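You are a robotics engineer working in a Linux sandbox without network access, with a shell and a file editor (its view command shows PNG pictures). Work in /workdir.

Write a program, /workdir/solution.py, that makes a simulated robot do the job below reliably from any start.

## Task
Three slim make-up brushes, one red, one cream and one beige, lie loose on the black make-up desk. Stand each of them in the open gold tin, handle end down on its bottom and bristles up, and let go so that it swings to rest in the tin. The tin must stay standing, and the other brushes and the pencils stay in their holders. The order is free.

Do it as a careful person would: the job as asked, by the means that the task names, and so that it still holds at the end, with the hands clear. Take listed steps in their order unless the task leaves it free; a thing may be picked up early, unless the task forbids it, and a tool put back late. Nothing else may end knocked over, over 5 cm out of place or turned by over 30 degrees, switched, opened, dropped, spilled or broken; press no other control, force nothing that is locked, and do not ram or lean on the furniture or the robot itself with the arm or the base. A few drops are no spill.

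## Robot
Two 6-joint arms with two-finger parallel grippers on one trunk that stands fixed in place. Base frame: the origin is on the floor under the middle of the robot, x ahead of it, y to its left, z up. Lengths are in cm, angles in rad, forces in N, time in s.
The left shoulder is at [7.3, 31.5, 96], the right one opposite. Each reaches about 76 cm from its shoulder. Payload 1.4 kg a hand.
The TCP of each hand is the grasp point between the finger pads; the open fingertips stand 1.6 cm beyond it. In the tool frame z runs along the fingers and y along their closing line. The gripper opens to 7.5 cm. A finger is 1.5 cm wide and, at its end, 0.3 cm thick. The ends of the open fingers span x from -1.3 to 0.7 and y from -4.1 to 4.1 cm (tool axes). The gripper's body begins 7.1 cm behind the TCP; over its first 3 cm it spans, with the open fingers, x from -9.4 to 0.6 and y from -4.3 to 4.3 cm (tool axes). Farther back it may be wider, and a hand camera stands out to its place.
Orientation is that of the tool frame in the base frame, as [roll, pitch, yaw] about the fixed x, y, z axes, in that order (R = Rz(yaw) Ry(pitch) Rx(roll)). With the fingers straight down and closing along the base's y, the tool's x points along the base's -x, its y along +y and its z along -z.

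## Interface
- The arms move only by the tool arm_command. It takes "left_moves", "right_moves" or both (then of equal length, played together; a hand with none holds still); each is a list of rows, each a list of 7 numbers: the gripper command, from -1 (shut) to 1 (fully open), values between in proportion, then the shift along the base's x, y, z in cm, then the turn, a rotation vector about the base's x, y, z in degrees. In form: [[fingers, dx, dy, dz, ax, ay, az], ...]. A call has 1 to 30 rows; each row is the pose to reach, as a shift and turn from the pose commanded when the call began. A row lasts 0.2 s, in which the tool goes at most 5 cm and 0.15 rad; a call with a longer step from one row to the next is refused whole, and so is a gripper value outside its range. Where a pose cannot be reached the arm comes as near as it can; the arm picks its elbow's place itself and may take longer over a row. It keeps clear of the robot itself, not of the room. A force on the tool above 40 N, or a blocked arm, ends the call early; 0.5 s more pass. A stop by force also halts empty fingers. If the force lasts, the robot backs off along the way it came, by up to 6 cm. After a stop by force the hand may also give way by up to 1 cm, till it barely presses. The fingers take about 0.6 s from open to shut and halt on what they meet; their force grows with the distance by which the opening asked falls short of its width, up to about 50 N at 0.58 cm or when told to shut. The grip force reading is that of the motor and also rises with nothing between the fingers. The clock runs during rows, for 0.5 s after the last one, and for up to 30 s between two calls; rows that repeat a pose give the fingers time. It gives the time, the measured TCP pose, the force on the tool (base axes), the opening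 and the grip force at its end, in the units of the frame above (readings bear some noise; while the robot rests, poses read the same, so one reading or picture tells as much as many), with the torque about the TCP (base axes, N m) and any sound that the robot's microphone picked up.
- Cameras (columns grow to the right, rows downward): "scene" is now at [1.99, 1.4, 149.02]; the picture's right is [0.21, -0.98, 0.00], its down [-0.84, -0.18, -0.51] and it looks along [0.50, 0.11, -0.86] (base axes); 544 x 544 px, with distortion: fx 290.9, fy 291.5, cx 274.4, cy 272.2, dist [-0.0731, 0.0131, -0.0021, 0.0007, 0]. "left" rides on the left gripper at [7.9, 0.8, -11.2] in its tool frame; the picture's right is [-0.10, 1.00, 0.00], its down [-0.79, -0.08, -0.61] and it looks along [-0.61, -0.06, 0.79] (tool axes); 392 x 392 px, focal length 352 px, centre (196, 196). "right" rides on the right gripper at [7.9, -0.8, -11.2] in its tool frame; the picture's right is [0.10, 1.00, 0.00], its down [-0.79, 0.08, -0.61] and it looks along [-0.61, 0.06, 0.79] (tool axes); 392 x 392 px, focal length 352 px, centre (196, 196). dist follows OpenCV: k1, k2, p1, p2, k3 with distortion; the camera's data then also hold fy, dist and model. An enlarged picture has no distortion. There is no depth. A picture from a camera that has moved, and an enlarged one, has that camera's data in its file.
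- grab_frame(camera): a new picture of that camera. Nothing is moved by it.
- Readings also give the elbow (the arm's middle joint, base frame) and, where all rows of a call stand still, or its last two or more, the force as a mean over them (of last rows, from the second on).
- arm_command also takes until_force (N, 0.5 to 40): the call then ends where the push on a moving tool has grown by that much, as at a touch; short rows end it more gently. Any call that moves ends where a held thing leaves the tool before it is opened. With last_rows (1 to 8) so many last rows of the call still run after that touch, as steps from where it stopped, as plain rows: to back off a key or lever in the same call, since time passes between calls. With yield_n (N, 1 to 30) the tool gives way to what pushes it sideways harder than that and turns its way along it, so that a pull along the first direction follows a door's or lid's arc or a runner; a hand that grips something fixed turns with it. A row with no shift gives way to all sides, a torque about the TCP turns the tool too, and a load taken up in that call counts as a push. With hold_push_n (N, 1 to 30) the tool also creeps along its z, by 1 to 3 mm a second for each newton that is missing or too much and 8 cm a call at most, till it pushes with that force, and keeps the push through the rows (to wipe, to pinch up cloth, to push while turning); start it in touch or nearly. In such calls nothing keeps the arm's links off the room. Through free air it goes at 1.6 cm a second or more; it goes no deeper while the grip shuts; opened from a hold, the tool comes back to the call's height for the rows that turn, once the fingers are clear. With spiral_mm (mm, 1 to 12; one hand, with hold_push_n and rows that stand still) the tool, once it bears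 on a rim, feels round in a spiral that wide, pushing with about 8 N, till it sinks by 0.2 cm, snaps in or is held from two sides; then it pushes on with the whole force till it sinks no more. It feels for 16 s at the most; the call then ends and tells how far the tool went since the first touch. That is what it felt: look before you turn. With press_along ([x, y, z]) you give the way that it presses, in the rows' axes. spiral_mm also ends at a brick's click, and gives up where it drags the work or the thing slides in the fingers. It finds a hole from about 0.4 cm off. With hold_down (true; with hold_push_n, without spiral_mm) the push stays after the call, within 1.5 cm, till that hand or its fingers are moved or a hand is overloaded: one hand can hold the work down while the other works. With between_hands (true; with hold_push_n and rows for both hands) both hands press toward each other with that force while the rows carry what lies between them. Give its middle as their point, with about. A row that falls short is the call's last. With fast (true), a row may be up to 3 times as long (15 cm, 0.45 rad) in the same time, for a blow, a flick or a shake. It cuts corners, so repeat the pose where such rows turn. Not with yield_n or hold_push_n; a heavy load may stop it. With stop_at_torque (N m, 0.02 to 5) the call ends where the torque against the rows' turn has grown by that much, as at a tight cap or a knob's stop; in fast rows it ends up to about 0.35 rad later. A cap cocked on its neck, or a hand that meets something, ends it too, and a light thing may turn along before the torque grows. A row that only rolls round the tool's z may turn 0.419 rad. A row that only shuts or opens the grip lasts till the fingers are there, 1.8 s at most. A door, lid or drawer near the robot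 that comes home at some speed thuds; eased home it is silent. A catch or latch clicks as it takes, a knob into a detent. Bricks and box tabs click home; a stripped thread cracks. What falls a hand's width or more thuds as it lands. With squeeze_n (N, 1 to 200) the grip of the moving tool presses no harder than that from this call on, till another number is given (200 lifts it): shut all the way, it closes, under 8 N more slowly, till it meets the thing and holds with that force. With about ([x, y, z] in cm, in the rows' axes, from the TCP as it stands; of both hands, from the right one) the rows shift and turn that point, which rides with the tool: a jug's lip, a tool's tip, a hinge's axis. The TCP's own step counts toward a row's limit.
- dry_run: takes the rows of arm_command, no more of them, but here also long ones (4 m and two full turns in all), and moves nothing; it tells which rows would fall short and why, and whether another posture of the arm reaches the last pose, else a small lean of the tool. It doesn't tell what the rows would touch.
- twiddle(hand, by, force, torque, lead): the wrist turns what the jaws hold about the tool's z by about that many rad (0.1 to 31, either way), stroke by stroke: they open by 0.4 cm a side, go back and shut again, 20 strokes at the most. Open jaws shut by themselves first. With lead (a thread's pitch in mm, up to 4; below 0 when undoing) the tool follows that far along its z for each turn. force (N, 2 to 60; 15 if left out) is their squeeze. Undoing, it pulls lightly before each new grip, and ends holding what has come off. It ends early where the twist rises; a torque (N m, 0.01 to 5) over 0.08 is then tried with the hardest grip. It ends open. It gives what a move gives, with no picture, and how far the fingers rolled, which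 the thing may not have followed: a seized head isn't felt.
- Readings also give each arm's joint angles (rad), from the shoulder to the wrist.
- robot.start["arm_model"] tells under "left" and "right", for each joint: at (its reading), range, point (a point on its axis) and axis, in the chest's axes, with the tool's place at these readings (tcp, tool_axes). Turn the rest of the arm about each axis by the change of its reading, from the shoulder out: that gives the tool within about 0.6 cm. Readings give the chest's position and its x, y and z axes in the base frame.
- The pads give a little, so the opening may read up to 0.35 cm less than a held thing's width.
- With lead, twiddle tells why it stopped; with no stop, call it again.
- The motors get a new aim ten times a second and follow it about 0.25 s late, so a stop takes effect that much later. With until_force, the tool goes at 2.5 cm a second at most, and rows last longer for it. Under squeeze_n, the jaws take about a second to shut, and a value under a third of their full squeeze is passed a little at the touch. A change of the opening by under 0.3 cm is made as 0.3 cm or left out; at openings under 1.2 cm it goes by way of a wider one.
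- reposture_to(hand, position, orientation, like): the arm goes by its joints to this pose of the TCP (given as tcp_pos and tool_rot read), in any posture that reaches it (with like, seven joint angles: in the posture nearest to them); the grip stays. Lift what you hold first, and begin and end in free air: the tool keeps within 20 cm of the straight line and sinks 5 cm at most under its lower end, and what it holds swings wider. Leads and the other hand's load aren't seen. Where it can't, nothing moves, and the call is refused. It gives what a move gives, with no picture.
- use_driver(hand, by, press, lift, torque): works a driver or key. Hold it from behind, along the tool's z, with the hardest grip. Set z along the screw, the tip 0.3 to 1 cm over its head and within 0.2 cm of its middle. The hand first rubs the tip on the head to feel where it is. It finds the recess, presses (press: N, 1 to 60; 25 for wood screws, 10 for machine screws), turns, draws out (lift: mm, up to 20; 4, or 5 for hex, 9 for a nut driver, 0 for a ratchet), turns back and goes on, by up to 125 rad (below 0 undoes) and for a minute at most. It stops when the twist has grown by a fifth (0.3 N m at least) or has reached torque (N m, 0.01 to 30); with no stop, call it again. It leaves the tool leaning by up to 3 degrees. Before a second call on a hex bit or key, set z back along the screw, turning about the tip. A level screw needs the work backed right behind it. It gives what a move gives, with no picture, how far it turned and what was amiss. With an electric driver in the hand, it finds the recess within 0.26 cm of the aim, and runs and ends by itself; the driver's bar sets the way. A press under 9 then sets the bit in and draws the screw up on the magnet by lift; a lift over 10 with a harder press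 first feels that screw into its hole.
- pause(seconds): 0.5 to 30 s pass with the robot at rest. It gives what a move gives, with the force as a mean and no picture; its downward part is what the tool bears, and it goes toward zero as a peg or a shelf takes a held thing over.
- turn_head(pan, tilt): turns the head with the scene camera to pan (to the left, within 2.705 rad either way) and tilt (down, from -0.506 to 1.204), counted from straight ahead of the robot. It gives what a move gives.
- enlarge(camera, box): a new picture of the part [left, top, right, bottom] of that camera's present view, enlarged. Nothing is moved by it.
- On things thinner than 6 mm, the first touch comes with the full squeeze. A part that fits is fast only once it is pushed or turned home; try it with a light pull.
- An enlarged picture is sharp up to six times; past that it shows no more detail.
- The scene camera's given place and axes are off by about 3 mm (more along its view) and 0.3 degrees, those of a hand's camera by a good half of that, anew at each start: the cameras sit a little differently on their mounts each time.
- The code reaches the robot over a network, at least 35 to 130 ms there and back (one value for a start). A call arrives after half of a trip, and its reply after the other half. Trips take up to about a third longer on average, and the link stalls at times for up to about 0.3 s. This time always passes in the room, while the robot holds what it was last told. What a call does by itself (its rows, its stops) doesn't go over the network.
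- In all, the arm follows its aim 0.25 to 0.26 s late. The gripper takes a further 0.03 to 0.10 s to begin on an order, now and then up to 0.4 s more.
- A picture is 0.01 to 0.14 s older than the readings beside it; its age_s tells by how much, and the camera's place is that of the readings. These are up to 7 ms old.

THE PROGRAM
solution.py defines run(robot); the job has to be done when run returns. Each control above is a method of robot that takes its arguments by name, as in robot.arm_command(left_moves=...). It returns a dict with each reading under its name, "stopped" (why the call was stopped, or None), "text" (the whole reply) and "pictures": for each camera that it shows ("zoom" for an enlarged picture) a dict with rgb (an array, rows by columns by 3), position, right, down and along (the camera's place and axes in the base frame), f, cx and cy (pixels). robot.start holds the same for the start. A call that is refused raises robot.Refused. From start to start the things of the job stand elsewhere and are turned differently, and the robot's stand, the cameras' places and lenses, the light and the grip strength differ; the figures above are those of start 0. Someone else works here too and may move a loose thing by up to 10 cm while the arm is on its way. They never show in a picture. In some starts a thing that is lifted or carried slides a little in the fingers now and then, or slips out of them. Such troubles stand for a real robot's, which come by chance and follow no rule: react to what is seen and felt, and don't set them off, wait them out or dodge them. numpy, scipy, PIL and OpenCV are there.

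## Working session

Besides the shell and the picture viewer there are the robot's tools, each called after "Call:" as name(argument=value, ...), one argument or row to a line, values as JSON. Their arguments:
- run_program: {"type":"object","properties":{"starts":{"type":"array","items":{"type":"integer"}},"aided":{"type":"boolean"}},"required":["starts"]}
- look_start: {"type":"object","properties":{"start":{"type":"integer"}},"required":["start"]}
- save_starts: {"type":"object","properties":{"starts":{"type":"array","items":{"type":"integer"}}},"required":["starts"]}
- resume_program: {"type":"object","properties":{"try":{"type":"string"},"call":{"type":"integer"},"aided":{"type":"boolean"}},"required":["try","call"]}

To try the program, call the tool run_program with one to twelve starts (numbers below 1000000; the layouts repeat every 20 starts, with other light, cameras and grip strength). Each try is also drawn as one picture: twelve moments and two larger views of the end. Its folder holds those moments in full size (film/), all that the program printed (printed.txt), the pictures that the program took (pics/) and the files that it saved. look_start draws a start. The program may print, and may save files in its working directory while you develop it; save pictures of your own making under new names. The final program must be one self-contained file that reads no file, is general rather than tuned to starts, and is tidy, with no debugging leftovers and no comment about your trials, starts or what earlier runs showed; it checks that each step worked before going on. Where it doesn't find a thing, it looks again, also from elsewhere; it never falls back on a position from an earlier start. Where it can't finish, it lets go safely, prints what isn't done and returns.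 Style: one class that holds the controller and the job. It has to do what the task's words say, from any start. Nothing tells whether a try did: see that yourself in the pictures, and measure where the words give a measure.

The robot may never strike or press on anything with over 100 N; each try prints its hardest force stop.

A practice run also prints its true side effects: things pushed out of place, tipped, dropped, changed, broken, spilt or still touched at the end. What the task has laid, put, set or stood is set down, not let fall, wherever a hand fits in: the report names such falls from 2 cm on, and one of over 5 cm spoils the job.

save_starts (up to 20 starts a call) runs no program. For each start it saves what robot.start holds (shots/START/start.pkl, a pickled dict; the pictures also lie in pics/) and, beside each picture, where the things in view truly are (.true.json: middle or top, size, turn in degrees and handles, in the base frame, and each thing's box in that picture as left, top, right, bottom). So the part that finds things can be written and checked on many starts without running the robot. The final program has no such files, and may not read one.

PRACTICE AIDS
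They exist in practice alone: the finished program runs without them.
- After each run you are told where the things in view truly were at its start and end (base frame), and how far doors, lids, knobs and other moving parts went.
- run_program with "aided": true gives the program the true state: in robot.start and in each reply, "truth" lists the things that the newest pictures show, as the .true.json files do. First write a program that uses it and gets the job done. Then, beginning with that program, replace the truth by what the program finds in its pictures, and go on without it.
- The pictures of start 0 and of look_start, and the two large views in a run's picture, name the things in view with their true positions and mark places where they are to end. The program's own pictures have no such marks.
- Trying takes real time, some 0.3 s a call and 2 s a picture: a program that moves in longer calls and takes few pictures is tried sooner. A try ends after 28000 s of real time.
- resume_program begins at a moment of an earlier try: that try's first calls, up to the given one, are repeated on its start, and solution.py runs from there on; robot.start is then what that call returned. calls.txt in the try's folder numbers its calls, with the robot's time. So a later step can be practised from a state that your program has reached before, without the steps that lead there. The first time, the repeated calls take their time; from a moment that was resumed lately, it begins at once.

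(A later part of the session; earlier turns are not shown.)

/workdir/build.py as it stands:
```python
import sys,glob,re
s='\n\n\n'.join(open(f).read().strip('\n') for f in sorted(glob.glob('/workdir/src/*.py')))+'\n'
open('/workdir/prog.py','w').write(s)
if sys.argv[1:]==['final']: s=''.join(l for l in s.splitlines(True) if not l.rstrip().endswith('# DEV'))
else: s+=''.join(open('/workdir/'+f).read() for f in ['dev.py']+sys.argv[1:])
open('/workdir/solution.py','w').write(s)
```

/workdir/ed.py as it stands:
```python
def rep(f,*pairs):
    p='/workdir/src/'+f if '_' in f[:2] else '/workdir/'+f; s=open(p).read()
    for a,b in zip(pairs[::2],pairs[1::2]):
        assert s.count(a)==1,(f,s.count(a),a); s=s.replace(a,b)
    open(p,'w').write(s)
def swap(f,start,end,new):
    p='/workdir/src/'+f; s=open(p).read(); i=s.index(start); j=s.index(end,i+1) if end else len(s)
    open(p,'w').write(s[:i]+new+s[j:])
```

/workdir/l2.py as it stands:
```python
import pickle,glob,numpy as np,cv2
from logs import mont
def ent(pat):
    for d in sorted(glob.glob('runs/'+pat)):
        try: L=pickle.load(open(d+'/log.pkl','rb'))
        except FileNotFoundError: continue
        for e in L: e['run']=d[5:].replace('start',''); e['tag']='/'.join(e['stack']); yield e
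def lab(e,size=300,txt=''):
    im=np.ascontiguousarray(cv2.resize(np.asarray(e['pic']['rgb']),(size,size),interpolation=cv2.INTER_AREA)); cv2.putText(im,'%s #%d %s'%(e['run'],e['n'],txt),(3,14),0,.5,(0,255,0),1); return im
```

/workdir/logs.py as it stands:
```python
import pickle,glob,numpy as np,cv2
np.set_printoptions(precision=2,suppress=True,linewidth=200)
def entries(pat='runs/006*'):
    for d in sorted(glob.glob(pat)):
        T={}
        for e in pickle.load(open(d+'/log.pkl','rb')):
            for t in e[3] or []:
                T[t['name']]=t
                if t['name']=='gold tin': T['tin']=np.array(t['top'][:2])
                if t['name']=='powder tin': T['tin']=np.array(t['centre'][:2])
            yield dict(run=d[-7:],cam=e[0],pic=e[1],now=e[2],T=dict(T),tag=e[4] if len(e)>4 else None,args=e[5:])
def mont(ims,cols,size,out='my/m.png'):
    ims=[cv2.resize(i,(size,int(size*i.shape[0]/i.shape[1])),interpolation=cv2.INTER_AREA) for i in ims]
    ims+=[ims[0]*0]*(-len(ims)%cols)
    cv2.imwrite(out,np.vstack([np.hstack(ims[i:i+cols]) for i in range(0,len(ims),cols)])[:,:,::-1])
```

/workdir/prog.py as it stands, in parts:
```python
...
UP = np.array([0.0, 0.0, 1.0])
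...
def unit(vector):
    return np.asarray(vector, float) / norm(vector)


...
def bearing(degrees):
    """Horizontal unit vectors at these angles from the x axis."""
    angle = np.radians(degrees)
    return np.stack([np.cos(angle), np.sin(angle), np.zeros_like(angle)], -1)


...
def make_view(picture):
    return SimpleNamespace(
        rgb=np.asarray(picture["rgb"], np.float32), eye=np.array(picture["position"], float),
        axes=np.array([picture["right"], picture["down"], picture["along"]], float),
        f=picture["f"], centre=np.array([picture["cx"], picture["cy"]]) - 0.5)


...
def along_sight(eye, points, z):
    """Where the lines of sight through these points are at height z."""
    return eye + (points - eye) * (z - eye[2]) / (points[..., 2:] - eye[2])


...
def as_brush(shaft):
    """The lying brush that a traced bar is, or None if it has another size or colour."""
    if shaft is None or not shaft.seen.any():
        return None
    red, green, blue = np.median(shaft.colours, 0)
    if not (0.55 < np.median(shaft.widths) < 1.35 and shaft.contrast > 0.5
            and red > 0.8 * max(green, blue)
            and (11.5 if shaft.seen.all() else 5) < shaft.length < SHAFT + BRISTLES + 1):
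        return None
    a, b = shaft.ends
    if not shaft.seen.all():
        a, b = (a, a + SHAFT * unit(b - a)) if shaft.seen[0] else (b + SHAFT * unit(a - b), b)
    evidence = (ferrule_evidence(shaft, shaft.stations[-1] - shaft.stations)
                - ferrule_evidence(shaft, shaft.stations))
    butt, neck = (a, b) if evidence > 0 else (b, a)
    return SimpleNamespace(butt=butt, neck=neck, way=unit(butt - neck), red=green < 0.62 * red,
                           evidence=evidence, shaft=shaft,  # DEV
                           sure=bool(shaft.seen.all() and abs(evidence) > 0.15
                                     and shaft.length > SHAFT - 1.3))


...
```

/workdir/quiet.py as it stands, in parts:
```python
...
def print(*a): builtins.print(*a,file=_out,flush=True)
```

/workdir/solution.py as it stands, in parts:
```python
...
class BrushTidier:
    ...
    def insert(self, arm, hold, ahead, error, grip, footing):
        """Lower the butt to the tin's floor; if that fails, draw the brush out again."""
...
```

```bash
cd /workdir && cat > /tmp/o.sh <<'E'
grep -E '^(> (pick|gauge|lay|insert)|< (find_butt|insert|profile|count|find_brushes)|! )' runs/$1/out.txt | sed -E "s/'hold': \{'butt': \[[^]]*\], 'way': \[[^]]*\], //; s/^(> (gauge|lay|insert)) \{'butt': \[[^]]*\], 'way': \[[^]]*\], /\1 /; s/, 'evidence[^}]*//g; s/'//g; s/  [0-9.]+s$//" | cut -c1-140
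E
sh /tmp/o.sh 014_start77; for d in runs/014*; do echo $d $(grep -c '^> gauge' $d/out.txt) $(grep -c '^> pick' $d/out.txt) $(grep '^< count' $d/out.txt | awk '{print $3}' | tr -d '\n'); done
```

```text
< count_standing 0
< find_brushes [{butt: [39.31, 17.03, 74.5], way: [-0.01, 1.0, 0.0]}, {butt: [45.83, 28.35, 74.5], way: [-0.01, 1.0, 0.0]}, {butt: [46.8, 7.
> pick {arm: {hand: left, opening: 7.5}, along: 11.5, tilt: 17, facing: 1}, opening: 4.0, ease: 2.56}
! refind RuntimeError(the brush does not lie where it was seen)
! pick RuntimeError(the brush does not lie where it was seen)
< count_standing 0
< find_brushes [{butt: [45.89, 28.37, 74.5], way: [-0.01, 1.0, 0.0]}, {butt: [38.27, 8.17, 74.5], way: [-0.01, 1.0, 0.0]}, {butt: [46.87, 7.
> pick {arm: {hand: left, opening: 4.0}, along: 8, tilt: 0, facing: 1}, opening: 4.0, ease: 3.0}
> lay along: 8, tilt: 0, facing: 1} [[37.5, 14.95, 75.55]]
< count_standing 0
< find_brushes [{butt: [45.83, 28.33, 74.5], way: [-0.01, 1.0, 0.0]}, {butt: [37.16, 22.59, 74.5], way: [-0.04, 1.0, 0.0]}, {butt: [46.81, 7
> pick {arm: {hand: left, opening: 2.6}, along: 12.5, tilt: 22, facing: 1}, opening: 4.0, ease: 3.0}
> gauge along: 12.5, tilt: 22, facing: 1} [0.91, -0.42, 0.0] [53.18, 15.1, 74.0]
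< find_butt None
> gauge along: 12.5, tilt: 22, facing: 1} [0.91, -0.42, 0.0] [57.76, 15.87, 74.0]
< find_butt [60.23, 14.32, 74.0]
> gauge along: 12.5, tilt: 32.54, facing: 1} [0.91, -0.42, 0.0] [57.76, 15.87, 74.0]
< find_butt [57.88, 15.58, 74.0]
> insert along: 12.5, tilt: 32.54, facing: 1} [0.91, -0.42, 0.0] [-0.35, -0.2, 0.31] .. [-1.1, 0.0]
< profile_shift 0.02
< profile_shift 0.05
< insert True
< count_standing 1
< find_brushes [{butt: [45.9, 28.35, 74.5], way: [-0.01, 1.0, 0.0]}, {butt: [46.88, 7.33, 74.5], way: [-0.0, 1.0, 0.0]}]
> pick {arm: {hand: left, opening: 2.6}, along: 8, tilt: 0, facing: -1}, opening: 4.0, ease: 3.0}
> lay along: 8, tilt: 0, facing: -1} [[44.87, 19.18, 75.55]]
< count_standing 1
< find_brushes [{butt: [48.18, 27.38, 74.5], way: [0.34, 0.94, 0.0]}, {butt: [46.83, 7.3, 74.5], way: [-0.0, 1.0, 0.0]}]
> pick {arm: {hand: left, opening: 2.6}, along: 12.5, tilt: 22, facing: 1}, opening: 4.0, ease: 3.0}
> gauge along: 12.5, tilt: 22, facing: 1} [0.91, -0.42, 0.0] [48.78, 15.83, 74.0]
< find_butt [49.37, 15.1, 74.0]
> insert along: 12.5, tilt: 22, facing: 1} [0.91, -0.42, 0.0] [-0.54, -0.39, 0.52] .. [-0.9, 1.2]
< profile_shift -0.02
< profile_shift 0.0
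< insert True
< count_standing 2
< find_brushes [{butt: [46.85, 7.35, 74.5], way: [-0.0, 1.0, 0.0]}]
> pick {arm: {hand: left, opening: 2.6}, along: 10, tilt: -20, facing: 1}, opening: 4.0, ease: 1.92}
> lay along: 10, tilt: -20, facing: 1} [[42.04, 8.38, 75.35]]
< count_standing 2
< find_brushes [{butt: [45.07, 17.62, 74.5], way: [0.34, 0.94, 0.0]}]
> pick {arm: {hand: left, opening: 2.6}, along: 12.5, tilt: 22, facing: 1}, opening: 4.0, ease: 3.0}
> gauge along: 12.5, tilt: 22, facing: 1} [0.91, -0.42, 0.0] [48.82, 15.81, 74.0]
< find_butt [49.08, 15.27, 74.0]
> insert along: 12.5, tilt: 22, facing: 1} [0.91, -0.42, 0.0] [-0.87, -0.25, 0.6] .. [-0.9, -1.2]
< profile_shift 0.02
< profile_shift 0.05
< insert True
< count_standing 3
< find_brushes []
runs/014_start74 3 4 01223
runs/014_start75 3 4 01223
runs/014_start76 3 4 01223
runs/014_start77 5 7 00011223
runs/014_start78 3 5 012223
runs/014_start79 3 4 01223
runs/014_start80 3 4 01223
runs/014_start81 3 4 01223
runs/014_start89 3 4 01223
runs/014_start93 3 4 01223
```

```bash
cd /workdir && cat > /tmp/v5.py <<'E'
import sys; sys.path.insert(0,'.')
from l2 import *
out=[lab(e,330) for e in ent('014_start77') if e['tag']=='stand/gauge' and e['cam']=='zoom'][:3]
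mont(out,3,330)
E
python /tmp/v5.py; python build.py final; awk 'length>100{print FILENAME": "FNR}' solution.py; wc -l solution.py; python -m pyflakes solution.py 2>&1 | head; python - <<'E'
import re,ast
s=open('/workdir/solution.py').read(); t=ast.parse(s)
names={n.name for n in ast.walk(t) if isinstance(n,ast.FunctionDef)}|{n.id for n in ast.walk(t) if isinstance(n,ast.Name)}|{a.name for n in ast.walk(t) if isinstance(n,(ast.Import,ast.ImportFrom)) for a in n.names}
print([n for n in names if len(re.findall(r'\b%s\b'%n,s))<2])
kw={k.arg for n in ast.walk(t) if isinstance(n,ast.Call) and getattr(n.func,'id','')=='SimpleNamespace' for k in n.keywords if k.arg}
print([k for k in kw if '.'+k not in s])
E
```

```text
1129 solution.py
python3.13: No module named pyflakes
['run', 'next', '__init__']
['red']
```

View /workdir/my/m.png

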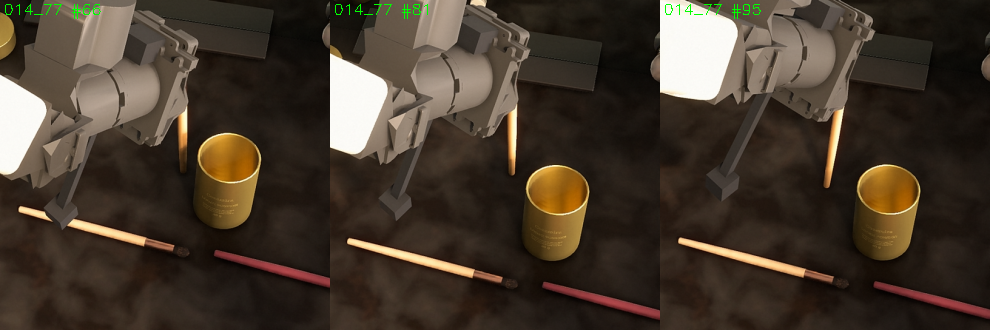

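```bash
cd /workdir && python - <<'E'
from ed import *
rep('c_vision.py',' red=green < 0.62 * red,\n','\n')
E
python build.py final && cat > /tmp/fz.py <<'E'
import sys,traceback,warnings,collections; sys.path.insert(0,'.')
from l2 import *
from prog import *
warnings.simplefilter('error')
rng=np.random.default_rng(int(sys.argv[2])); bad=collections.Counter(); n=0
def t(f,*a,**k):
    global n; n+=1
    try: return f(*a,**k)
    except Exception as x: bad[traceback.format_exc().split('prog.py')[-1][:130]+repr(x)[:80]]+=1
for e in ent(sys.argv[1]):
    if e['cam']=='scene': continue
    v=make_view(e['pic']); c=along_sight(v.eye,v.eye+unit(np.append((np.array([.5,.4])*len(v.rgb)-v.centre)/v.f,1)@v.axes),74.5)
    tin=np.array([rng.uniform(45,70),rng.uniform(0,40),74])
    if rng.random()<.25: t(find_brushes,v,tin,None); t(count_standing,v,tin)
    for _ in range(8):
        m=c+np.append(rng.normal(0,3 if e['cam']!='zoom' else 10,2),0); w=bearing(rng.uniform(0,360))
        t(as_brush,t(trace_shaft,v,m-8*w,m+8*w,slack=1.5,tin=tin))
    t(find_butt,v,m,m+7*UP)
print(n,dict(bad))
E
(for i in 4 5 6 7 8 9; do python /tmp/fz.py "01[24]*start[678]$i" $i & done; wait)
```

```text
749 {}
761 {}
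819 {}
1084 {}
1490 {}
2231 {}Exception ignored in: <_io.FileIO name='runs/014_start75/log.pkl' mode='rb' closefd=True>
Traceback (most recent call last):
  File "/workdir/l2.py", line 5, in ent
    try: L=pickle.load(open(d+'/log.pkl','rb'))
ResourceWarning: unclosed file <_io.BufferedReader name='runs/014_start75/log.pkl'>
Exception ignored in: <_io.FileIO name='runs/014_start77/log.pkl' mode='rb' closefd=True>
Traceback (most recent call last):
  File "/workdir/l2.py", line 5, in ent
Exception ignored in: <_io.FileIO name='runs/014_start78/log.pkl' mode='rb' closefd=True>
Traceback (most recent call last):
  File "/workdir/l2.py", line 5, in ent
    try: L=pickle.load(open(d+'/log.pkl','rb'))
ResourceWarning: unclosed file <_io.BufferedReader name='runs/014_start78/log.pkl'>
    try: L=pickle.load(open(d+'/log.pkl','rb'))
ResourceWarning: unclosed file <_io.BufferedReader name='runs/014_start77/log.pkl'>
Exception ignored in: <_io.FileIO name='runs/014_start79/log.pkl' mode='rb' closefd=True>
Traceback (most recent call last):
  File "/workdir/l2.py", line 5, in ent
    try: L=pickle.load(open(d+'/log.pkl','rb'))
ResourceWarning: unclosed file <_io.BufferedReader name='runs/014_start79/log.pkl'>
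Exception ignored in: <_io.FileIO name='runs/014_start74/log.pkl' mode='rb' closefd=True>
Traceback (most recent call last):
  File "/workdir/l2.py", line 5, in ent
    try: L=pickle.load(open(d+'/log.pkl','rb'))
ResourceWarning: unclosed file <_io.BufferedReader name='runs/014_start74/log.pkl'>
Exception ignored in: <_io.FileIO name='runs/012_start66/log.pkl' mode='rb' closefd=True>
Traceback (most recent call last):
  File "/workdir/l2.py", line 5, in ent
    try: L=pickle.load(open(d+'/log.pkl','rb'))
ResourceWarning: unclosed file <_io.BufferedReader name='runs/012_start66/log.pkl'>
Exception ignored in: <_io.FileIO name='runs/014_start89/log.pkl' mode='rb' closefd=True>
Traceback (most recent call last):
  File "/workdir/l2.py", line 5, in ent
    try: L=pickle.load(open(d+'/log.pkl','rb'))
ResourceWarning: unclosed file <_io.BufferedReader name='runs/014_start89/log.pkl'>
Exception ignored in: <_io.FileIO name='runs/014_start76/log.pkl' mode='rb' closefd=True>
Traceback (most recent call last):
  File "/workdir/l2.py", line 5, in ent
    try: L=pickle.load(open(d+'/log.pkl','rb'))
ResourceWarning: unclosed file <_io.BufferedReader name='runs/014_start76/log.pkl'>
```

```bash
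cd /workdir && python build.py final && grep -c -E 'DEV|pickle|open\(|truth' solution.py; cp solution.py final_v1.py; md5sum solution.py
```

```text
0
830a75e2e96cec3d4fff55658958b16d  solution.py
```

Call:
run_program(
  starts=[1000,1001,1002,1003,1004,1005,1006,1007,1008,1009],
)

```text
start 1000: the program ran to its end; ended at 216 s after 185 calls; force stops 0; side effects: none; picture: runs/015_start1000/film.png
truly, at the start (base frame, cm): blending brush middle [51.1, 24.2, 74.5], turned 0.0 degrees; gold tin top [66.0, 13.8, 74.4], turned 48.0 degrees; brow brush middle [52.0, 4.0, 74.5], turned 0.0 degrees; eyeshadow brush middle [44.6, 13.4, 74.5], turned 0.0 degrees; perfume cap middle [41.2, -19.2, 78.6], turned 20.0 degrees; foundation bottle middle [44.9, -14.1, 78.3], turned 8.0 degrees; face mist pump middle [45.4, -25.6, 87.3], slid to -0.0 (shut 0.0, open 0.5); string light button middle [6.1, 47.2, 109.2], slid to -0.0 (shut 0.0, open 0.3); perfume bottle middle [41.2, -19.2, 75.9], turned 20.0 degrees; face mist bottle middle [45.4, -25.6, 79.9], turned -8.0 degrees; kabuki brush middle [51.2, -21.7, 77.5], turned 0.0 degrees; lipstick cap middle [53.8, -26.1, 79.4], turned 0.0 degrees; lash glue box middle [56.8, -15.5, 75.0], turned 5.0 degrees; powder brush middle [66.0, -0.7, 82.7], turned 2.0 degrees; body balm jar middle [56.3, 45.4, 77.6], turned 0.0 degrees; powder compact lid middle [44.1, -34.2, 75.4], turned to -0.0 degrees (shut 0.0, open 125.0)
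truly, at the end (base frame, cm): blending brush middle [68.6, 14.0, 82.6], turned 69.0 degrees; gold tin top [66.2, 13.9, 74.4], turned 47.0 degrees; brow brush middle [67.5, 12.4, 81.8], turned 30.0 degrees; eyeshadow brush middle [68.1, 13.1, 81.9], turned 70.0 degrees; string light button middle [6.1, 47.2, 109.2], slid to -0.0 (shut 0.0, open 0.3); face mist pump middle [45.4, -25.6, 87.3], slid to -0.0 (shut 0.0, open 0.5); perfume cap middle [41.2, -19.2, 78.6], turned 20.0 degrees; face mist bottle middle [45.4, -25.6, 79.9], turned -8.0 degrees; foundation cap middle [44.9, -14.1, 83.0], turned 8.0 degrees; perfume bottle middle [41.2, -19.2, 75.9], turned 20.0 degrees; blush brush middle [49.3, 63.2, 82.7], turned -1.0 degrees; powder compact lid middle [44.1, -34.2, 75.4], turned to -0.0 degrees (shut 0.0, open 125.0); powder compact middle [44.1, -34.2, 74.5], turned 10.0 degrees; foundation bottle middle [44.9, -14.1, 78.3], turned 8.0 degrees; kabuki brush middle [51.2, -21.7, 77.5], turned 0.0 degrees; blotting paper pack middle [48.4, -30.4, 74.2], turned 28.0 degrees
truly, parts that move: face mist pump slides from 0 (shut) to 5 (open) mm: -0 at the start, -0 to -0 on the way, -0 at the end; string light button slides from 0 (shut) to 3 (open) mm: -0 at the start, -0 to -0 on the way, -0 at the end; powder compact lid turns from 0 (shut) to 125 (open) degrees: -0 at the start, -0 to -0 on the way, -0 at the end; eyeshadow palette lid turns from 0 (shut) to 125 (open) degrees: -0 at the start, -0 to -0 on the way, -0 at the end; bulb mirror button slides from 0 (shut) to 3 (open) mm: -0 at the start, -0 to -0 on the way, -0 at the end; far tower top drawer slides from 0 (shut) to 270 (open) mm: 0 at the start, 0 to 0 on the way, 0 at the end
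All three brushes stand in the tin.

start 1001: the program ran to its end; ended at 202 s after 194 calls; force stops 0; side effects: none; picture: runs/015_start1001/film.png
truly, at the start (base frame, cm): blending brush middle [51.1, 24.2, 74.5], turned 0.0 degrees; gold tin top [65.2, 12.0, 74.4], turned 162.0 degrees; brow brush middle [52.0, 4.0, 74.5], turned 0.0 degrees; eyeshadow brush middle [44.6, 13.4, 74.5], turned 0.0 degrees; foundation cap middle [44.9, -14.1, 83.0], turned 8.0 degrees; perfume cap middle [41.2, -19.2, 78.6], turned 20.0 degrees; foundation bottle middle [44.9, -14.1, 78.3], turned 8.0 degrees; face mist pump middle [45.4, -25.6, 87.3], slid to -0.0 (shut 0.0, open 0.5); perfume bottle middle [41.2, -19.2, 75.9], turned 20.0 degrees; face mist bottle middle [45.4, -25.6, 79.9], turned -8.0 degrees; kabuki brush middle [51.2, -21.7, 77.5], turned 0.0 degrees; lipstick cap middle [53.8, -26.1, 79.4], turned 0.0 degrees; lash glue box middle [56.8, -15.5, 75.0], turned 5.0 degrees; mascara wand middle [57.2, -26.0, 81.9], turned 0.0 degrees; blotting paper pack middle [48.4, -30.4, 74.2], turned 28.0 degrees; powder compact lid middle [44.1, -34.2, 75.4], turned to -0.0 degrees (shut 0.0, open 125.0)
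truly, at the end (base frame, cm): blending brush middle [67.9, 12.3, 82.6], turned 74.0 degrees; gold tin top [65.6, 11.9, 74.4], turned 163.0 degrees; brow brush middle [67.1, 10.5, 81.8], turned 68.0 degrees; eyeshadow brush middle [67.6, 11.4, 81.9], turned 79.0 degrees; string light button middle [6.1, 47.2, 109.2], slid to -0.0 (shut 0.0, open 0.3); face mist pump middle [45.4, -25.6, 87.3], slid to -0.0 (shut 0.0, open 0.5); perfume cap middle [41.2, -19.2, 78.6], turned 20.0 degrees; face mist bottle middle [45.4, -25.6, 79.9], turned -8.0 degrees; foundation cap middle [44.9, -14.1, 83.0], turned 8.0 degrees; blush brush middle [49.3, 63.2, 82.7], turned -1.0 degrees; perfume bottle middle [41.2, -19.2, 75.9], turned 20.0 degrees; powder compact lid middle [44.1, -34.2, 75.4], turned to -0.0 degrees (shut 0.0, open 125.0); powder compact middle [44.1, -34.2, 74.5], turned 10.0 degrees; foundation bottle middle [44.9, -14.1, 78.3], turned 8.0 degrees; blotting paper pack middle [48.4, -30.4, 74.2], turned 28.0 degrees; kabuki brush middle [51.2, -21.7, 77.5], turned 0.0 degrees
truly, parts that move: face mist pump slides from 0 (shut) to 5 (open) mm: -0 at the start, -0 to -0 on the way, -0 at the end; powder compact lid turns from 0 (shut) to 125 (open) degrees: -0 at the start, -0 to -0 on the way, -0 at the end; string light button slides from 0 (shut) to 3 (open) mm: -0 at the start, -0 to -0 on the way, -0 at the end; bulb mirror button slides from 0 (shut) to 3 (open) mm: -0 at the start, -0 to -0 on the way, -0 at the end; eyeshadow palette lid turns from 0 (shut) to 125 (open) degrees: -0 at the start, -0 to -0 on the way, -0 at the end; far tower top drawer slides from 0 (shut) to 270 (open) mm: 0 at the start, 0 to 0 on the way, 0 at the end
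All three brushes stand in the tin.

start 1002: the program ran to its end; ended at 225 s after 201 calls; force stops 0; side effects: none; picture: runs/015_start1002/film.png
truly, at the start (base frame, cm): blending brush middle [46.1, 19.2, 74.5], turned 0.0 degrees; gold tin top [55.9, 27.7, 74.4], turned 149.0 degrees; brow brush middle [47.0, -1.0, 74.5], turned 0.0 degrees; eyeshadow brush middle [39.6, 8.4, 74.5], turned 0.0 degrees; foundation cap middle [39.9, -19.1, 83.0], turned 8.0 degrees; foundation bottle middle [39.9, -19.1, 78.3], turned 8.0 degrees; perfume cap middle [36.2, -24.2, 78.6], turned 20.0 degrees; perfume bottle middle [36.2, -24.2, 75.9], turned 20.0 degrees; body balm jar middle [51.3, 40.4, 77.6], turned 0.0 degrees; powder tin middle [55.9, 27.7, 78.1], turned 149.0 degrees; face mist bottle middle [40.4, -30.6, 79.9], turned -8.0 degrees; kabuki brush middle [46.2, -26.7, 77.5], turned 0.0 degrees; lash glue box middle [51.8, -20.5, 75.0], turned 5.0 degrees; contour brush middle [50.6, 53.5, 82.2], turned 2.0 degrees; blush brush middle [44.3, 58.2, 82.7], turned -1.0 degrees; brush holder middle [45.9, 55.6, 78.2], turned 8.0 degrees
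truly, at the end (base frame, cm): blending brush middle [58.2, 29.1, 82.5], turned 77.0 degrees; gold tin top [56.4, 27.7, 74.4], turned 149.0 degrees; brow brush middle [58.3, 27.2, 81.8], turned 52.0 degrees; eyeshadow brush middle [58.3, 28.1, 81.9], turned 103.0 degrees; face mist pump middle [40.4, -30.6, 87.3], slid to -0.0 (shut 0.0, open 0.5); foundation cap middle [39.9, -19.1, 83.0], turned 8.0 degrees; perfume cap middle [36.2, -24.2, 78.6], turned 20.0 degrees; blush brush middle [44.3, 58.2, 82.7], turned -1.0 degrees; face mist bottle middle [40.4, -30.6, 79.9], turned -8.0 degrees; perfume bottle middle [36.2, -24.2, 75.9], turned 20.0 degrees; foundation bottle middle [39.9, -19.1, 78.3], turned 8.0 degrees; contour brush middle [50.6, 53.5, 82.2], turned 2.0 degrees; powder compact lid middle [39.1, -39.2, 75.4], turned to -0.0 degrees (shut 0.0, open 125.0); fan brush middle [50.1, 59.2, 83.4], turned -2.0 degrees; kabuki brush middle [46.2, -26.7, 77.5], turned 0.0 degrees; eyeshadow palette lid middle [33.1, 66.3, 75.4], turned to -0.0 degrees (shut 0.0, open 125.0)
truly, parts that move: eyeshadow palette lid turns from 0 (shut) to 125 (open) degrees: -0 at the start, -0 to -0 on the way, -0 at the end; powder compact lid turns from 0 (shut) to 125 (open) degrees: -0 at the start, -0 to -0 on the way, -0 at the end; bulb mirror button slides from 0 (shut) to 3 (open) mm: -0 at the start, -0 to -0 on the way, -0 at the end; far tower top drawer slides from 0 (shut) to 270 (open) mm: 0 at the start, 0 to 0 on the way, 0 at the end; near tower top drawer slides from 0 (shut) to 270 (open) mm: 0 at the start, 0 to 0 on the way, 0 at the end; face mist pump slides from 0 (shut) to 5 (open) mm: -0 at the start, -0 to -0 on the way, -0 at the end
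Setback: the brush is not under the hand.
All three brushes stand in the tin.

start 1003: the program ran to its end; ended at 304 s after 255 calls; force stops 0; side effects: none; picture: runs/015_start1003/film.png
truly, at the start (base frame, cm): blending brush middle [46.1, 19.2, 74.5], turned 0.0 degrees; brow brush middle [47.0, -1.0, 74.5], turned 0.0 degrees; eyeshadow brush middle [39.6, 8.4, 74.5], turned 0.0 degrees; foundation cap middle [39.9, -19.1, 83.0], turned 8.0 degrees; foundation bottle middle [39.9, -19.1, 78.3], turned 8.0 degrees; perfume cap middle [36.2, -24.2, 78.6], turned 20.0 degrees; perfume bottle middle [36.2, -24.2, 75.9], turned 20.0 degrees; body balm jar lid middle [51.3, 40.4, 80.5], turned 0.0 degrees; face mist pump middle [40.4, -30.6, 87.3], slid to -0.0 (shut 0.0, open 0.5); body balm jar middle [51.3, 40.4, 77.6], turned 0.0 degrees; face mist bottle middle [40.4, -30.6, 79.9], turned -8.0 degrees; kabuki brush middle [46.2, -26.7, 77.5], turned 0.0 degrees; powder brush middle [61.0, -5.7, 82.7], turned 2.0 degrees; lash glue box middle [51.8, -20.5, 75.0], turned 5.0 degrees; contour brush middle [50.6, 53.5, 82.2], turned 2.0 degrees; powder tin middle [54.6, 14.4, 78.1], turned 2.0 degrees
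truly, at the end (base frame, cm): blending brush middle [57.1, 13.3, 82.4], turned 89.0 degrees; brow brush middle [56.2, 12.6, 81.9], turned 75.0 degrees; eyeshadow brush middle [57.2, 14.3, 82.0], turned 42.0 degrees; face mist pump middle [40.4, -30.6, 87.3], slid to -0.0 (shut 0.0, open 0.5); foundation cap middle [39.9, -19.1, 83.0], turned 8.0 degrees; perfume cap middle [36.2, -24.2, 78.6], turned 20.0 degrees; blush brush middle [44.3, 58.2, 82.7], turned -1.0 degrees; string light button middle [1.1, 42.2, 109.2], slid to -0.0 (shut 0.0, open 0.3); face mist bottle middle [40.4, -30.6, 79.9], turned -8.0 degrees; perfume bottle middle [36.2, -24.2, 75.9], turned 20.0 degrees; foundation bottle middle [39.9, -19.1, 78.3], turned 8.0 degrees; contour brush middle [50.6, 53.5, 82.2], turned 2.0 degrees; powder compact lid middle [39.1, -39.2, 75.4], turned to -0.0 degrees (shut 0.0, open 125.0); kabuki brush middle [46.2, -26.7, 77.5], turned 0.0 degrees; fan brush middle [50.1, 59.2, 83.4], turned -2.0 degrees; eyeshadow palette lid middle [33.1, 66.3, 75.4], turned to -0.0 degrees (shut 0.0, open 125.0)
truly, parts that move: face mist pump slides from 0 (shut) to 5 (open) mm: -0 at the start, -0 to -0 on the way, -0 at the end; string light button slides from 0 (shut) to 3 (open) mm: -0 at the start, -0 to -0 on the way, -0 at the end; powder compact lid turns from 0 (shut) to 125 (open) degrees: -0 at the start, -0 to -0 on the way, -0 at the end; far tower top drawer slides from 0 (shut) to 270 (open) mm: 0 at the start, 0 to 0 on the way, 0 at the end; bulb mirror button slides from 0 (shut) to 3 (open) mm: -0 at the start, -0 to -0 on the way, -0 at the end; eyeshadow palette lid turns from 0 (shut) to 125 (open) degrees: -0 at the start, -0 to -0 on the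 way, -0 at the end
Setback: the brush is not under the hand.
All three brushes stand in the tin.

start 1004: the program ran to its end; ended at 203 s after 199 calls; force stops 0; side effects: none; picture: runs/015_start1004/film.png
truly, at the start (base frame, cm): blending brush middle [46.1, 24.2, 74.5], turned 0.0 degrees; gold tin top [56.9, 21.5, 74.4], turned 94.0 degrees; brow brush middle [47.0, 4.0, 74.5], turned 0.0 degrees; eyeshadow brush middle [39.6, 13.4, 74.5], turned 0.0 degrees; foundation cap middle [39.9, -14.1, 83.0], turned 8.0 degrees; foundation bottle middle [39.9, -14.1, 78.3], turned 8.0 degrees; perfume cap middle [36.2, -19.2, 78.6], turned 20.0 degrees; perfume bottle middle [36.2, -19.2, 75.9], turned 20.0 degrees; face mist bottle middle [40.4, -25.6, 79.9], turned -8.0 degrees; kabuki brush middle [46.2, -21.7, 77.5], turned 0.0 degrees; powder brush middle [61.0, -0.7, 82.7], turned 2.0 degrees; lash glue box middle [51.8, -15.5, 75.0], turned 5.0 degrees; body balm jar lid middle [51.3, 45.4, 80.5], turned 0.0 degrees; blotting paper pack middle [43.4, -30.4, 74.2], turned 28.0 degrees; powder tin middle [56.9, 21.5, 78.1], turned 94.0 degrees; powder compact lid middle [39.1, -34.2, 75.4], turned to -0.0 degrees (shut 0.0, open 125.0)
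truly, at the end (base frame, cm): blending brush middle [59.6, 21.8, 82.5], turned 93.0 degrees; gold tin top [57.4, 21.4, 74.4], turned 94.0 degrees; brow brush middle [58.9, 20.0, 81.9], turned 178.0 degrees; eyeshadow brush middle [59.3, 20.9, 81.9], turned 74.0 degrees; face mist pump middle [40.4, -25.6, 87.3], slid to -0.0 (shut 0.0, open 0.5); perfume cap middle [36.2, -19.2, 78.6], turned 20.0 degrees; face mist bottle middle [40.4, -25.6, 79.9], turned -8.0 degrees; foundation cap middle [39.9, -14.1, 83.0], turned 8.0 degrees; blush brush middle [44.3, 63.2, 82.7], turned -1.0 degrees; perfume bottle middle [36.2, -19.2, 75.9], turned 20.0 degrees; powder compact lid middle [39.1, -34.2, 75.4], turned to -0.0 degrees (shut 0.0, open 125.0); powder compact middle [39.1, -34.2, 74.5], turned 10.0 degrees; foundation bottle middle [39.9, -14.1, 78.3], turned 8.0 degrees; kabuki brush middle [46.2, -21.7, 77.5], turned 0.0 degrees; contour brush middle [50.6, 58.5, 82.2], turned 2.0 degrees; lipstick cap middle [48.8, -26.1, 79.4], turned 0.0 degrees
truly, parts that move: powder compact lid turns from 0 (shut) to 125 (open) degrees: -0 at the start, -0 to -0 on the way, -0 at the end; face mist pump slides from 0 (shut) to 5 (open) mm: -0 at the start, -0 to -0 on the way, -0 at the end; bulb mirror button slides from 0 (shut) to 3 (open) mm: -0 at the start, -0 to -0 on the way, -0 at the end; far tower top drawer slides from 0 (shut) to 270 (open) mm: 0 at the start, 0 to 0 on the way, 0 at the end
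All three brushes stand in the tin.

start 1005: the program ran to its end; ended at 249 s after 221 calls; force stops 0; side effects: none; picture: runs/015_start1005/film.png
truly, at the start (base frame, cm): blending brush middle [46.1, 24.2, 74.5], turned 0.0 degrees; gold tin top [53.6, 18.6, 74.4], turned 33.0 degrees; brow brush middle [47.0, 4.0, 74.5], turned 0.0 degrees; eyeshadow brush middle [39.6, 13.4, 74.5], turned 0.0 degrees; foundation cap middle [39.9, -14.1, 83.0], turned 8.0 degrees; foundation bottle middle [39.9, -14.1, 78.3], turned 8.0 degrees; perfume cap middle [36.2, -19.2, 78.6], turned 20.0 degrees; body balm jar lid middle [51.3, 45.4, 80.5], turned 0.0 degrees; perfume bottle middle [36.2, -19.2, 75.9], turned 20.0 degrees; body balm jar middle [51.3, 45.4, 77.6], turned 0.0 degrees; face mist pump middle [40.4, -25.6, 87.3], slid to -0.0 (shut 0.0, open 0.5); powder tin middle [53.6, 18.6, 78.1], turned 33.0 degrees; face mist bottle middle [40.4, -25.6, 79.9], turned -8.0 degrees; kabuki brush middle [46.2, -21.7, 77.5], turned 0.0 degrees; contour brush middle [50.6, 58.5, 82.2], turned 2.0 degrees; lash glue box middle [51.8, -15.5, 75.0], turned 5.0 degrees
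truly, at the end (base frame, cm): blending brush middle [56.1, 18.5, 82.4], turned 80.0 degrees; brow brush middle [55.0, 16.9, 82.0], turned -22.0 degrees; eyeshadow brush middle [55.5, 17.7, 81.9], turned 77.0 degrees; face mist pump middle [40.4, -25.6, 87.3], slid to -0.0 (shut 0.0, open 0.5); string light button middle [1.1, 47.2, 109.2], slid to -0.0 (shut 0.0, open 0.3); perfume cap middle [36.2, -19.2, 78.6], turned 20.0 degrees; face mist bottle middle [40.4, -25.6, 79.9], turned -8.0 degrees; foundation cap middle [39.9, -14.1, 83.0], turned 8.0 degrees; blush brush middle [44.3, 63.2, 82.7], turned -1.0 degrees; perfume bottle middle [36.2, -19.2, 75.9], turned 20.0 degrees; powder compact lid middle [39.1, -34.2, 75.4], turned to -0.0 degrees (shut 0.0, open 125.0); powder compact middle [39.1, -34.2, 74.5], turned 10.0 degrees; foundation bottle middle [39.9, -14.1, 78.3], turned 8.0 degrees; contour brush middle [50.6, 58.5, 82.2], turned 2.0 degrees; kabuki brush middle [46.2, -21.7, 77.5], turned 0.0 degrees; lipstick cap middle [48.8, -26.1, 79.4], turned 0.0 degrees
truly, parts that move: face mist pump slides from 0 (shut) to 5 (open) mm: -0 at the start, -0 to -0 on the way, -0 at the end; string light button slides from 0 (shut) to 3 (open) mm: -0 at the start, -0 to -0 on the way, -0 at the end; powder compact lid turns from 0 (shut) to 125 (open) degrees: -0 at the start, -0 to -0 on the way, -0 at the end; bulb mirror button slides from 0 (shut) to 3 (open) mm: -0 at the start, -0 to -0 on the way, -0 at the end; far tower top drawer slides from 0 (shut) to 270 (open) mm: 0 at the start, 0 to 0 on the way, 0 at the end; near tower top drawer slides from 0 (shut) to 270 (open) mm: 0 at the start, 0 to 0 on the way, 0 at the end
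All three brushes stand in the tin.

start 1006: the program ran to its end; ended at 221 s after 209 calls; force stops 0; side effects: none; picture: runs/015_start1006/film.png
truly, at the start (base frame, cm): blending brush middle [46.1, 24.2, 74.5], turned 0.0 degrees; gold tin top [53.4, 13.8, 74.4], turned -46.0 degrees; brow brush middle [47.0, 4.0, 74.5], turned 0.0 degrees; eyeshadow brush middle [39.6, 13.4, 74.5], turned 0.0 degrees; foundation cap middle [39.9, -14.1, 83.0], turned 8.0 degrees; foundation bottle middle [39.9, -14.1, 78.3], turned 8.0 degrees; perfume cap middle [36.2, -19.2, 78.6], turned 20.0 degrees; perfume bottle middle [36.2, -19.2, 75.9], turned 20.0 degrees; face mist pump middle [40.4, -25.6, 87.3], slid to -0.0 (shut 0.0, open 0.5); face mist bottle middle [40.4, -25.6, 79.9], turned -8.0 degrees; kabuki brush middle [46.2, -21.7, 77.5], turned 0.0 degrees; powder tin middle [53.4, 13.8, 78.1], turned -46.0 degrees; body balm jar lid middle [51.3, 45.4, 80.5], turned 0.0 degrees; lash glue box middle [51.8, -15.5, 75.0], turned 5.0 degrees; lipstick cap middle [48.8, -26.1, 79.4], turned 0.0 degrees; body balm jar middle [51.3, 45.4, 77.6], turned 0.0 degrees
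truly, at the end (base frame, cm): blending brush middle [56.2, 13.5, 82.6], turned 115.0 degrees; brow brush middle [54.8, 12.1, 81.8], turned 70.0 degrees; eyeshadow brush middle [55.5, 12.8, 81.9], turned 42.0 degrees; face mist pump middle [40.4, -25.6, 87.3], slid to -0.0 (shut 0.0, open 0.5); perfume cap middle [36.2, -19.2, 78.6], turned 20.0 degrees; face mist bottle middle [40.4, -25.6, 79.9], turned -8.0 degrees; foundation cap middle [39.9, -14.1, 83.0], turned 8.0 degrees; blush brush middle [44.3, 63.2, 82.7], turned -1.0 degrees; perfume bottle middle [36.2, -19.2, 75.9], turned 20.0 degrees; powder compact lid middle [39.1, -34.2, 75.4], turned to -0.0 degrees (shut 0.0, open 125.0); powder compact middle [39.1, -34.2, 74.5], turned 10.0 degrees; foundation bottle middle [39.9, -14.1, 78.3], turned 8.0 degrees; contour brush middle [50.6, 58.5, 82.2], turned 2.0 degrees; kabuki brush middle [46.2, -21.7, 77.5], turned 0.0 degrees; lipstick cap middle [48.8, -26.1, 79.4], turned 0.0 degrees; mascara wand middle [52.2, -26.0, 81.9], turned 0.0 degrees
truly, parts that move: face mist pump slides from 0 (shut) to 5 (open) mm: -0 at the start, -0 to -0 on the way, -0 at the end; powder compact lid turns from 0 (shut) to 125 (open) degrees: -0 at the start, -0 to -0 on the way, -0 at the end; bulb mirror button slides from 0 (shut) to 3 (open) mm: -0 at the start, -0 to -0 on the way, -0 at the end; far tower top drawer slides from 0 (shut) to 270 (open) mm: 0 at the start, 0 to 0 on the way, 0 at the end
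All three brushes stand in the tin.

start 1007: the program ran to its end; ended at 243 s after 229 calls; force stops 0; side effects: none; picture: runs/015_start1007/film.png
truly, at the start (base frame, cm): blending brush middle [46.1, 24.2, 74.5], turned 0.0 degrees; brow brush middle [47.0, 4.0, 74.5], turned 0.0 degrees; eyeshadow brush middle [39.6, 13.4, 74.5], turned 0.0 degrees; foundation cap middle [39.9, -14.1, 83.0], turned 8.0 degrees; body balm jar lid middle [51.3, 45.4, 80.5], turned 0.0 degrees; body balm jar middle [51.3, 45.4, 77.6], turned 0.0 degrees; foundation bottle middle [39.9, -14.1, 78.3], turned 8.0 degrees; perfume cap middle [36.2, -19.2, 78.6], turned 20.0 degrees; perfume bottle middle [36.2, -19.2, 75.9], turned 20.0 degrees; contour brush middle [50.6, 58.5, 82.2], turned 2.0 degrees; face mist pump middle [40.4, -25.6, 87.3], slid to -0.0 (shut 0.0, open 0.5); powder tin middle [57.9, 19.4, 78.1], turned -96.0 degrees; face mist bottle middle [40.4, -25.6, 79.9], turned -8.0 degrees; kabuki brush middle [46.2, -21.7, 77.5], turned 0.0 degrees; brush holder middle [45.9, 60.6, 78.2], turned 8.0 degrees; braided hair piece middle [59.4, 56.9, 81.3], turned 0.0 degrees
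truly, at the end (base frame, cm): blending brush middle [60.2, 18.0, 82.5], turned 107.0 degrees; brow brush middle [60.3, 19.9, 81.8], turned -168.0 degrees; eyeshadow brush middle [60.3, 18.9, 81.9], turned 84.0 degrees; face mist pump middle [40.4, -25.6, 87.3], slid to -0.0 (shut 0.0, open 0.5); perfume cap middle [36.2, -19.2, 78.6], turned 20.0 degrees; face mist bottle middle [40.4, -25.6, 79.9], turned -8.0 degrees; foundation cap middle [39.9, -14.1, 83.0], turned 8.0 degrees; blush brush middle [44.3, 63.2, 82.7], turned -1.0 degrees; perfume bottle middle [36.2, -19.2, 75.9], turned 20.0 degrees; powder compact lid middle [39.1, -34.2, 75.4], turned to -0.0 degrees (shut 0.0, open 125.0); powder compact middle [39.1, -34.2, 74.5], turned 10.0 degrees; foundation bottle middle [39.9, -14.1, 78.3], turned 8.0 degrees; contour brush middle [50.6, 58.5, 82.2], turned 2.0 degrees; kabuki brush middle [46.2, -21.7, 77.5], turned 0.0 degrees; lipstick cap middle [48.8, -26.1, 79.4], turned 0.0 degrees; mascara wand middle [52.2, -26.0, 81.9], turned 0.0 degrees
truly, parts that move: face mist pump slides from 0 (shut) to 5 (open) mm: -0 at the start, -0 to -0 on the way, -0 at the end; eyeshadow palette lid turns from 0 (shut) to 125 (open) degrees: -0 at the start, -0 to -0 on the way, -0 at the end; powder compact lid turns from 0 (shut) to 125 (open) degrees: -0 at the start, -0 to -0 on the way, -0 at the end; bulb mirror button slides from 0 (shut) to 3 (open) mm: -0 at the start, -0 to -0 on the way, -0 at the end; far tower top drawer slides from 0 (shut) to 270 (open) mm: 0 at the start, 0 to 0 on the way, 0 at the end
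Setback: the brush is not under the hand.
All three brushes stand in the tin.

start 1008: the program ran to its end; ended at 230 s after 205 calls; force stops 0; side effects: none; picture: runs/015_start1008/film.png
truly, at the start (base frame, cm): blending brush middle [46.1, 24.2, 74.5], turned 0.0 degrees; brow brush middle [47.0, 4.0, 74.5], turned 0.0 degrees; eyeshadow brush middle [39.6, 13.4, 74.5], turned 0.0 degrees; foundation cap middle [39.9, -14.1, 83.0], turned 8.0 degrees; foundation bottle middle [39.9, -14.1, 78.3], turned 8.0 degrees; perfume cap middle [36.2, -19.2, 78.6], turned 20.0 degrees; perfume bottle middle [36.2, -19.2, 75.9], turned 20.0 degrees; face mist pump middle [40.4, -25.6, 87.3], slid to -0.0 (shut 0.0, open 0.5); face mist bottle middle [40.4, -25.6, 79.9], turned -8.0 degrees; kabuki brush middle [46.2, -21.7, 77.5], turned 0.0 degrees; lash glue box middle [51.8, -15.5, 75.0], turned 5.0 degrees; powder brush middle [61.0, -0.7, 82.7], turned 2.0 degrees; lipstick cap middle [48.8, -26.1, 79.4], turned 0.0 degrees; string light button middle [1.1, 47.2, 109.2], slid to -0.0 (shut 0.0, open 0.3); body balm jar middle [51.3, 45.4, 77.6], turned 0.0 degrees; powder tin middle [56.0, 13.3, 78.1], turned 165.0 degrees
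truly, at the end (base frame, cm): blending brush middle [58.6, 12.6, 82.3], turned 78.0 degrees; brow brush middle [57.9, 11.8, 81.9], turned 144.0 degrees; eyeshadow brush middle [58.5, 13.7, 82.1], turned -57.0 degrees; face mist pump middle [40.4, -25.6, 87.3], slid to -0.0 (shut 0.0, open 0.5); perfume cap middle [36.2, -19.2, 78.6], turned 20.0 degrees; face mist bottle middle [40.4, -25.6, 79.9], turned -8.0 degrees; foundation cap middle [39.9, -14.1, 83.0], turned 8.0 degrees; blush brush middle [44.3, 63.2, 82.7], turned -1.0 degrees; perfume bottle middle [36.2, -19.2, 75.9], turned 20.0 degrees; powder compact lid middle [39.1, -34.2, 75.4], turned to -0.0 degrees (shut 0.0, open 125.0); powder compact middle [39.1, -34.2, 74.5], turned 10.0 degrees; foundation bottle middle [39.9, -14.1, 78.3], turned 8.0 degrees; contour brush middle [50.6, 58.5, 82.2], turned 2.0 degrees; kabuki brush middle [46.2, -21.7, 77.5], turned 0.0 degrees; lipstick cap middle [48.8, -26.1, 79.4], turned 0.0 degrees; mascara wand middle [52.2, -26.0, 81.9], turned 0.0 degrees
truly, parts that move: face mist pump slides from 0 (shut) to 5 (open) mm: -0 at the start, -0 to -0 on the way, -0 at the end; string light button slides from 0 (shut) to 3 (open) mm: -0 at the start, -0 to -0 on the way, -0 at the end; eyeshadow palette lid turns from 0 (shut) to 125 (open) degrees: -0 at the start, -0 to -0 on the way, -0 at the end; powder compact lid turns from 0 (shut) to 125 (open) degrees: -0 at the start, -0 to -0 on the way, -0 at the end; far tower top drawer slides from 0 (shut) to 270 (open) mm: 0 at the start, 0 to 0 on the way, 0 at the end; bulb mirror button slides from 0 (shut) to 3 (open) mm: -0 at the start, -0 to -0 on the way, -0 at the end
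Setback: the brush is not under the hand.
All three brushes stand in the tin.

start 1009: the program ran to its end; ended at 224 s after 207 calls; force stops 0; side effects: none; picture: runs/015_start1009/film.png
truly, at the start (base frame, cm): blending brush middle [51.1, 24.2, 74.5], turned 0.0 degrees; gold tin top [65.1, 15.0, 74.4], turned -120.0 degrees; brow brush middle [52.0, 4.0, 74.5], turned 0.0 degrees; eyeshadow brush middle [44.6, 13.4, 74.5], turned 0.0 degrees; foundation cap middle [44.9, -14.1, 83.0], turned 8.0 degrees; perfume cap middle [41.2, -19.2, 78.6], turned 20.0 degrees; foundation bottle middle [44.9, -14.1, 78.3], turned 8.0 degrees; perfume bottle middle [41.2, -19.2, 75.9], turned 20.0 degrees; face mist bottle middle [45.4, -25.6, 79.9], turned -8.0 degrees; kabuki brush middle [51.2, -21.7, 77.5], turned 0.0 degrees; lash glue box middle [56.8, -15.5, 75.0], turned 5.0 degrees; powder brush middle [66.0, -0.7, 82.7], turned 2.0 degrees; blotting paper pack middle [48.4, -30.4, 74.2], turned 28.0 degrees; powder compact lid middle [44.1, -34.2, 75.4], turned to -0.0 degrees (shut 0.0, open 125.0); powder compact middle [44.1, -34.2, 74.5], turned 10.0 degrees; liquid lipstick wand middle [63.5, -25.7, 83.1], turned 3.0 degrees
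truly, at the end (base frame, cm): blending brush middle [67.5, 15.5, 82.6], turned 78.0 degrees; gold tin top [65.2, 15.0, 74.4], turned -120.0 degrees; brow brush middle [66.8, 13.7, 81.8], turned 115.0 degrees; eyeshadow brush middle [67.2, 14.6, 81.9], turned 86.0 degrees; string light button middle [6.1, 47.2, 109.2], slid to -0.0 (shut 0.0, open 0.3); face mist pump middle [45.4, -25.6, 87.3], slid to -0.0 (shut 0.0, open 0.5); perfume cap middle [41.2, -19.2, 78.6], turned 20.0 degrees; face mist bottle middle [45.4, -25.6, 79.9], turned -8.0 degrees; foundation cap middle [44.9, -14.1, 83.0], turned 8.0 degrees; blush brush middle [49.3, 63.2, 82.7], turned -1.0 degrees; perfume bottle middle [41.2, -19.2, 75.9], turned 20.0 degrees; powder compact lid middle [44.1, -34.2, 75.4], turned to -0.0 degrees (shut 0.0, open 125.0); powder compact middle [44.1, -34.2, 74.5], turned 10.0 degrees; foundation bottle middle [44.9, -14.1, 78.3], turned 8.0 degrees; eyeshadow palette lid middle [38.1, 71.3, 75.4], turned to -0.0 degrees (shut 0.0, open 125.0); blotting paper pack middle [48.4, -30.4, 74.2], turned 28.0 degrees
truly, parts that move: powder compact lid turns from 0 (shut) to 125 (open) degrees: -0 at the start, -0 to -0 on the way, -0 at the end; eyeshadow palette lid turns from 0 (shut) to 125 (open) degrees: -0 at the start, -0 to -0 on the way, -0 at the end; bulb mirror button slides from 0 (shut) to 3 (open) mm: -0 at the start, -0 to -0 on the way, -0 at the end; far tower top drawer slides from 0 (shut) to 270 (open) mm: 0 at the start, 0 to 0 on the way, 0 at the end; string light button slides from 0 (shut) to 3 (open) mm: -0 at the start, -0 to -0 on the way, -0 at the end; face mist pump slides from 0 (shut) to 5 (open) mm: -0 at the start, -0 to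 -0 on the way, -0 at the end
All three brushes stand in the tin.
```

```bash
cd /workdir && ls runs/015_start1002/pics | grep png | tr '\n' ' ' | cut -c1-900; cat > /tmp/e.py <<'E'
import sys,glob,cv2,numpy as np; sys.path.insert(0,'.')
from logs import mont
out=[]
for d in sorted(glob.glob('runs/'+sys.argv[1])):
    f=sorted(glob.glob(d+'/pics/*zoom*.png'))[-1]
    im=cv2.imread(f)[70:400,110:440,::-1].copy(); im=cv2.resize(im,(240,240),interpolation=cv2.INTER_AREA); cv2.putText(im,d[14:],(3,14),0,.5,(0,255,0),1); out.append(im)
mont(out,5,240)
E
python /tmp/e.py '015*'
```

```text
000_left.png 000_right.png 000_scene.png 002_scene.png 005_zoom.png 006_zoom.png 009_left.png 011_left.png 018_left.png 035_zoom.png 036_left.png 039_left.png 040_zoom.png 048_left.png 050_zoom.png 064_zoom.png 069_zoom.png 070_zoom.png 073_left.png 075_left.png 080_zoom.png 081_zoom.png 084_left.png 086_left.png 093_left.png 110_zoom.png 111_left.png 114_left.png 115_zoom.png 123_left.png 124_zoom.png 138_zoom.png 143_zoom.png 144_zoom.png 147_left.png 149_left.png 154_left.png 171_zoom.png 172_zoom.png 174_left.png 176_left.png 182_left.png 198_zoom.png 199_left.png 203_left.png 204_zoom.png 211_left.png 212_zoom.png 225_zoom.png 230_zoom.png 231_zoom.png 
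```

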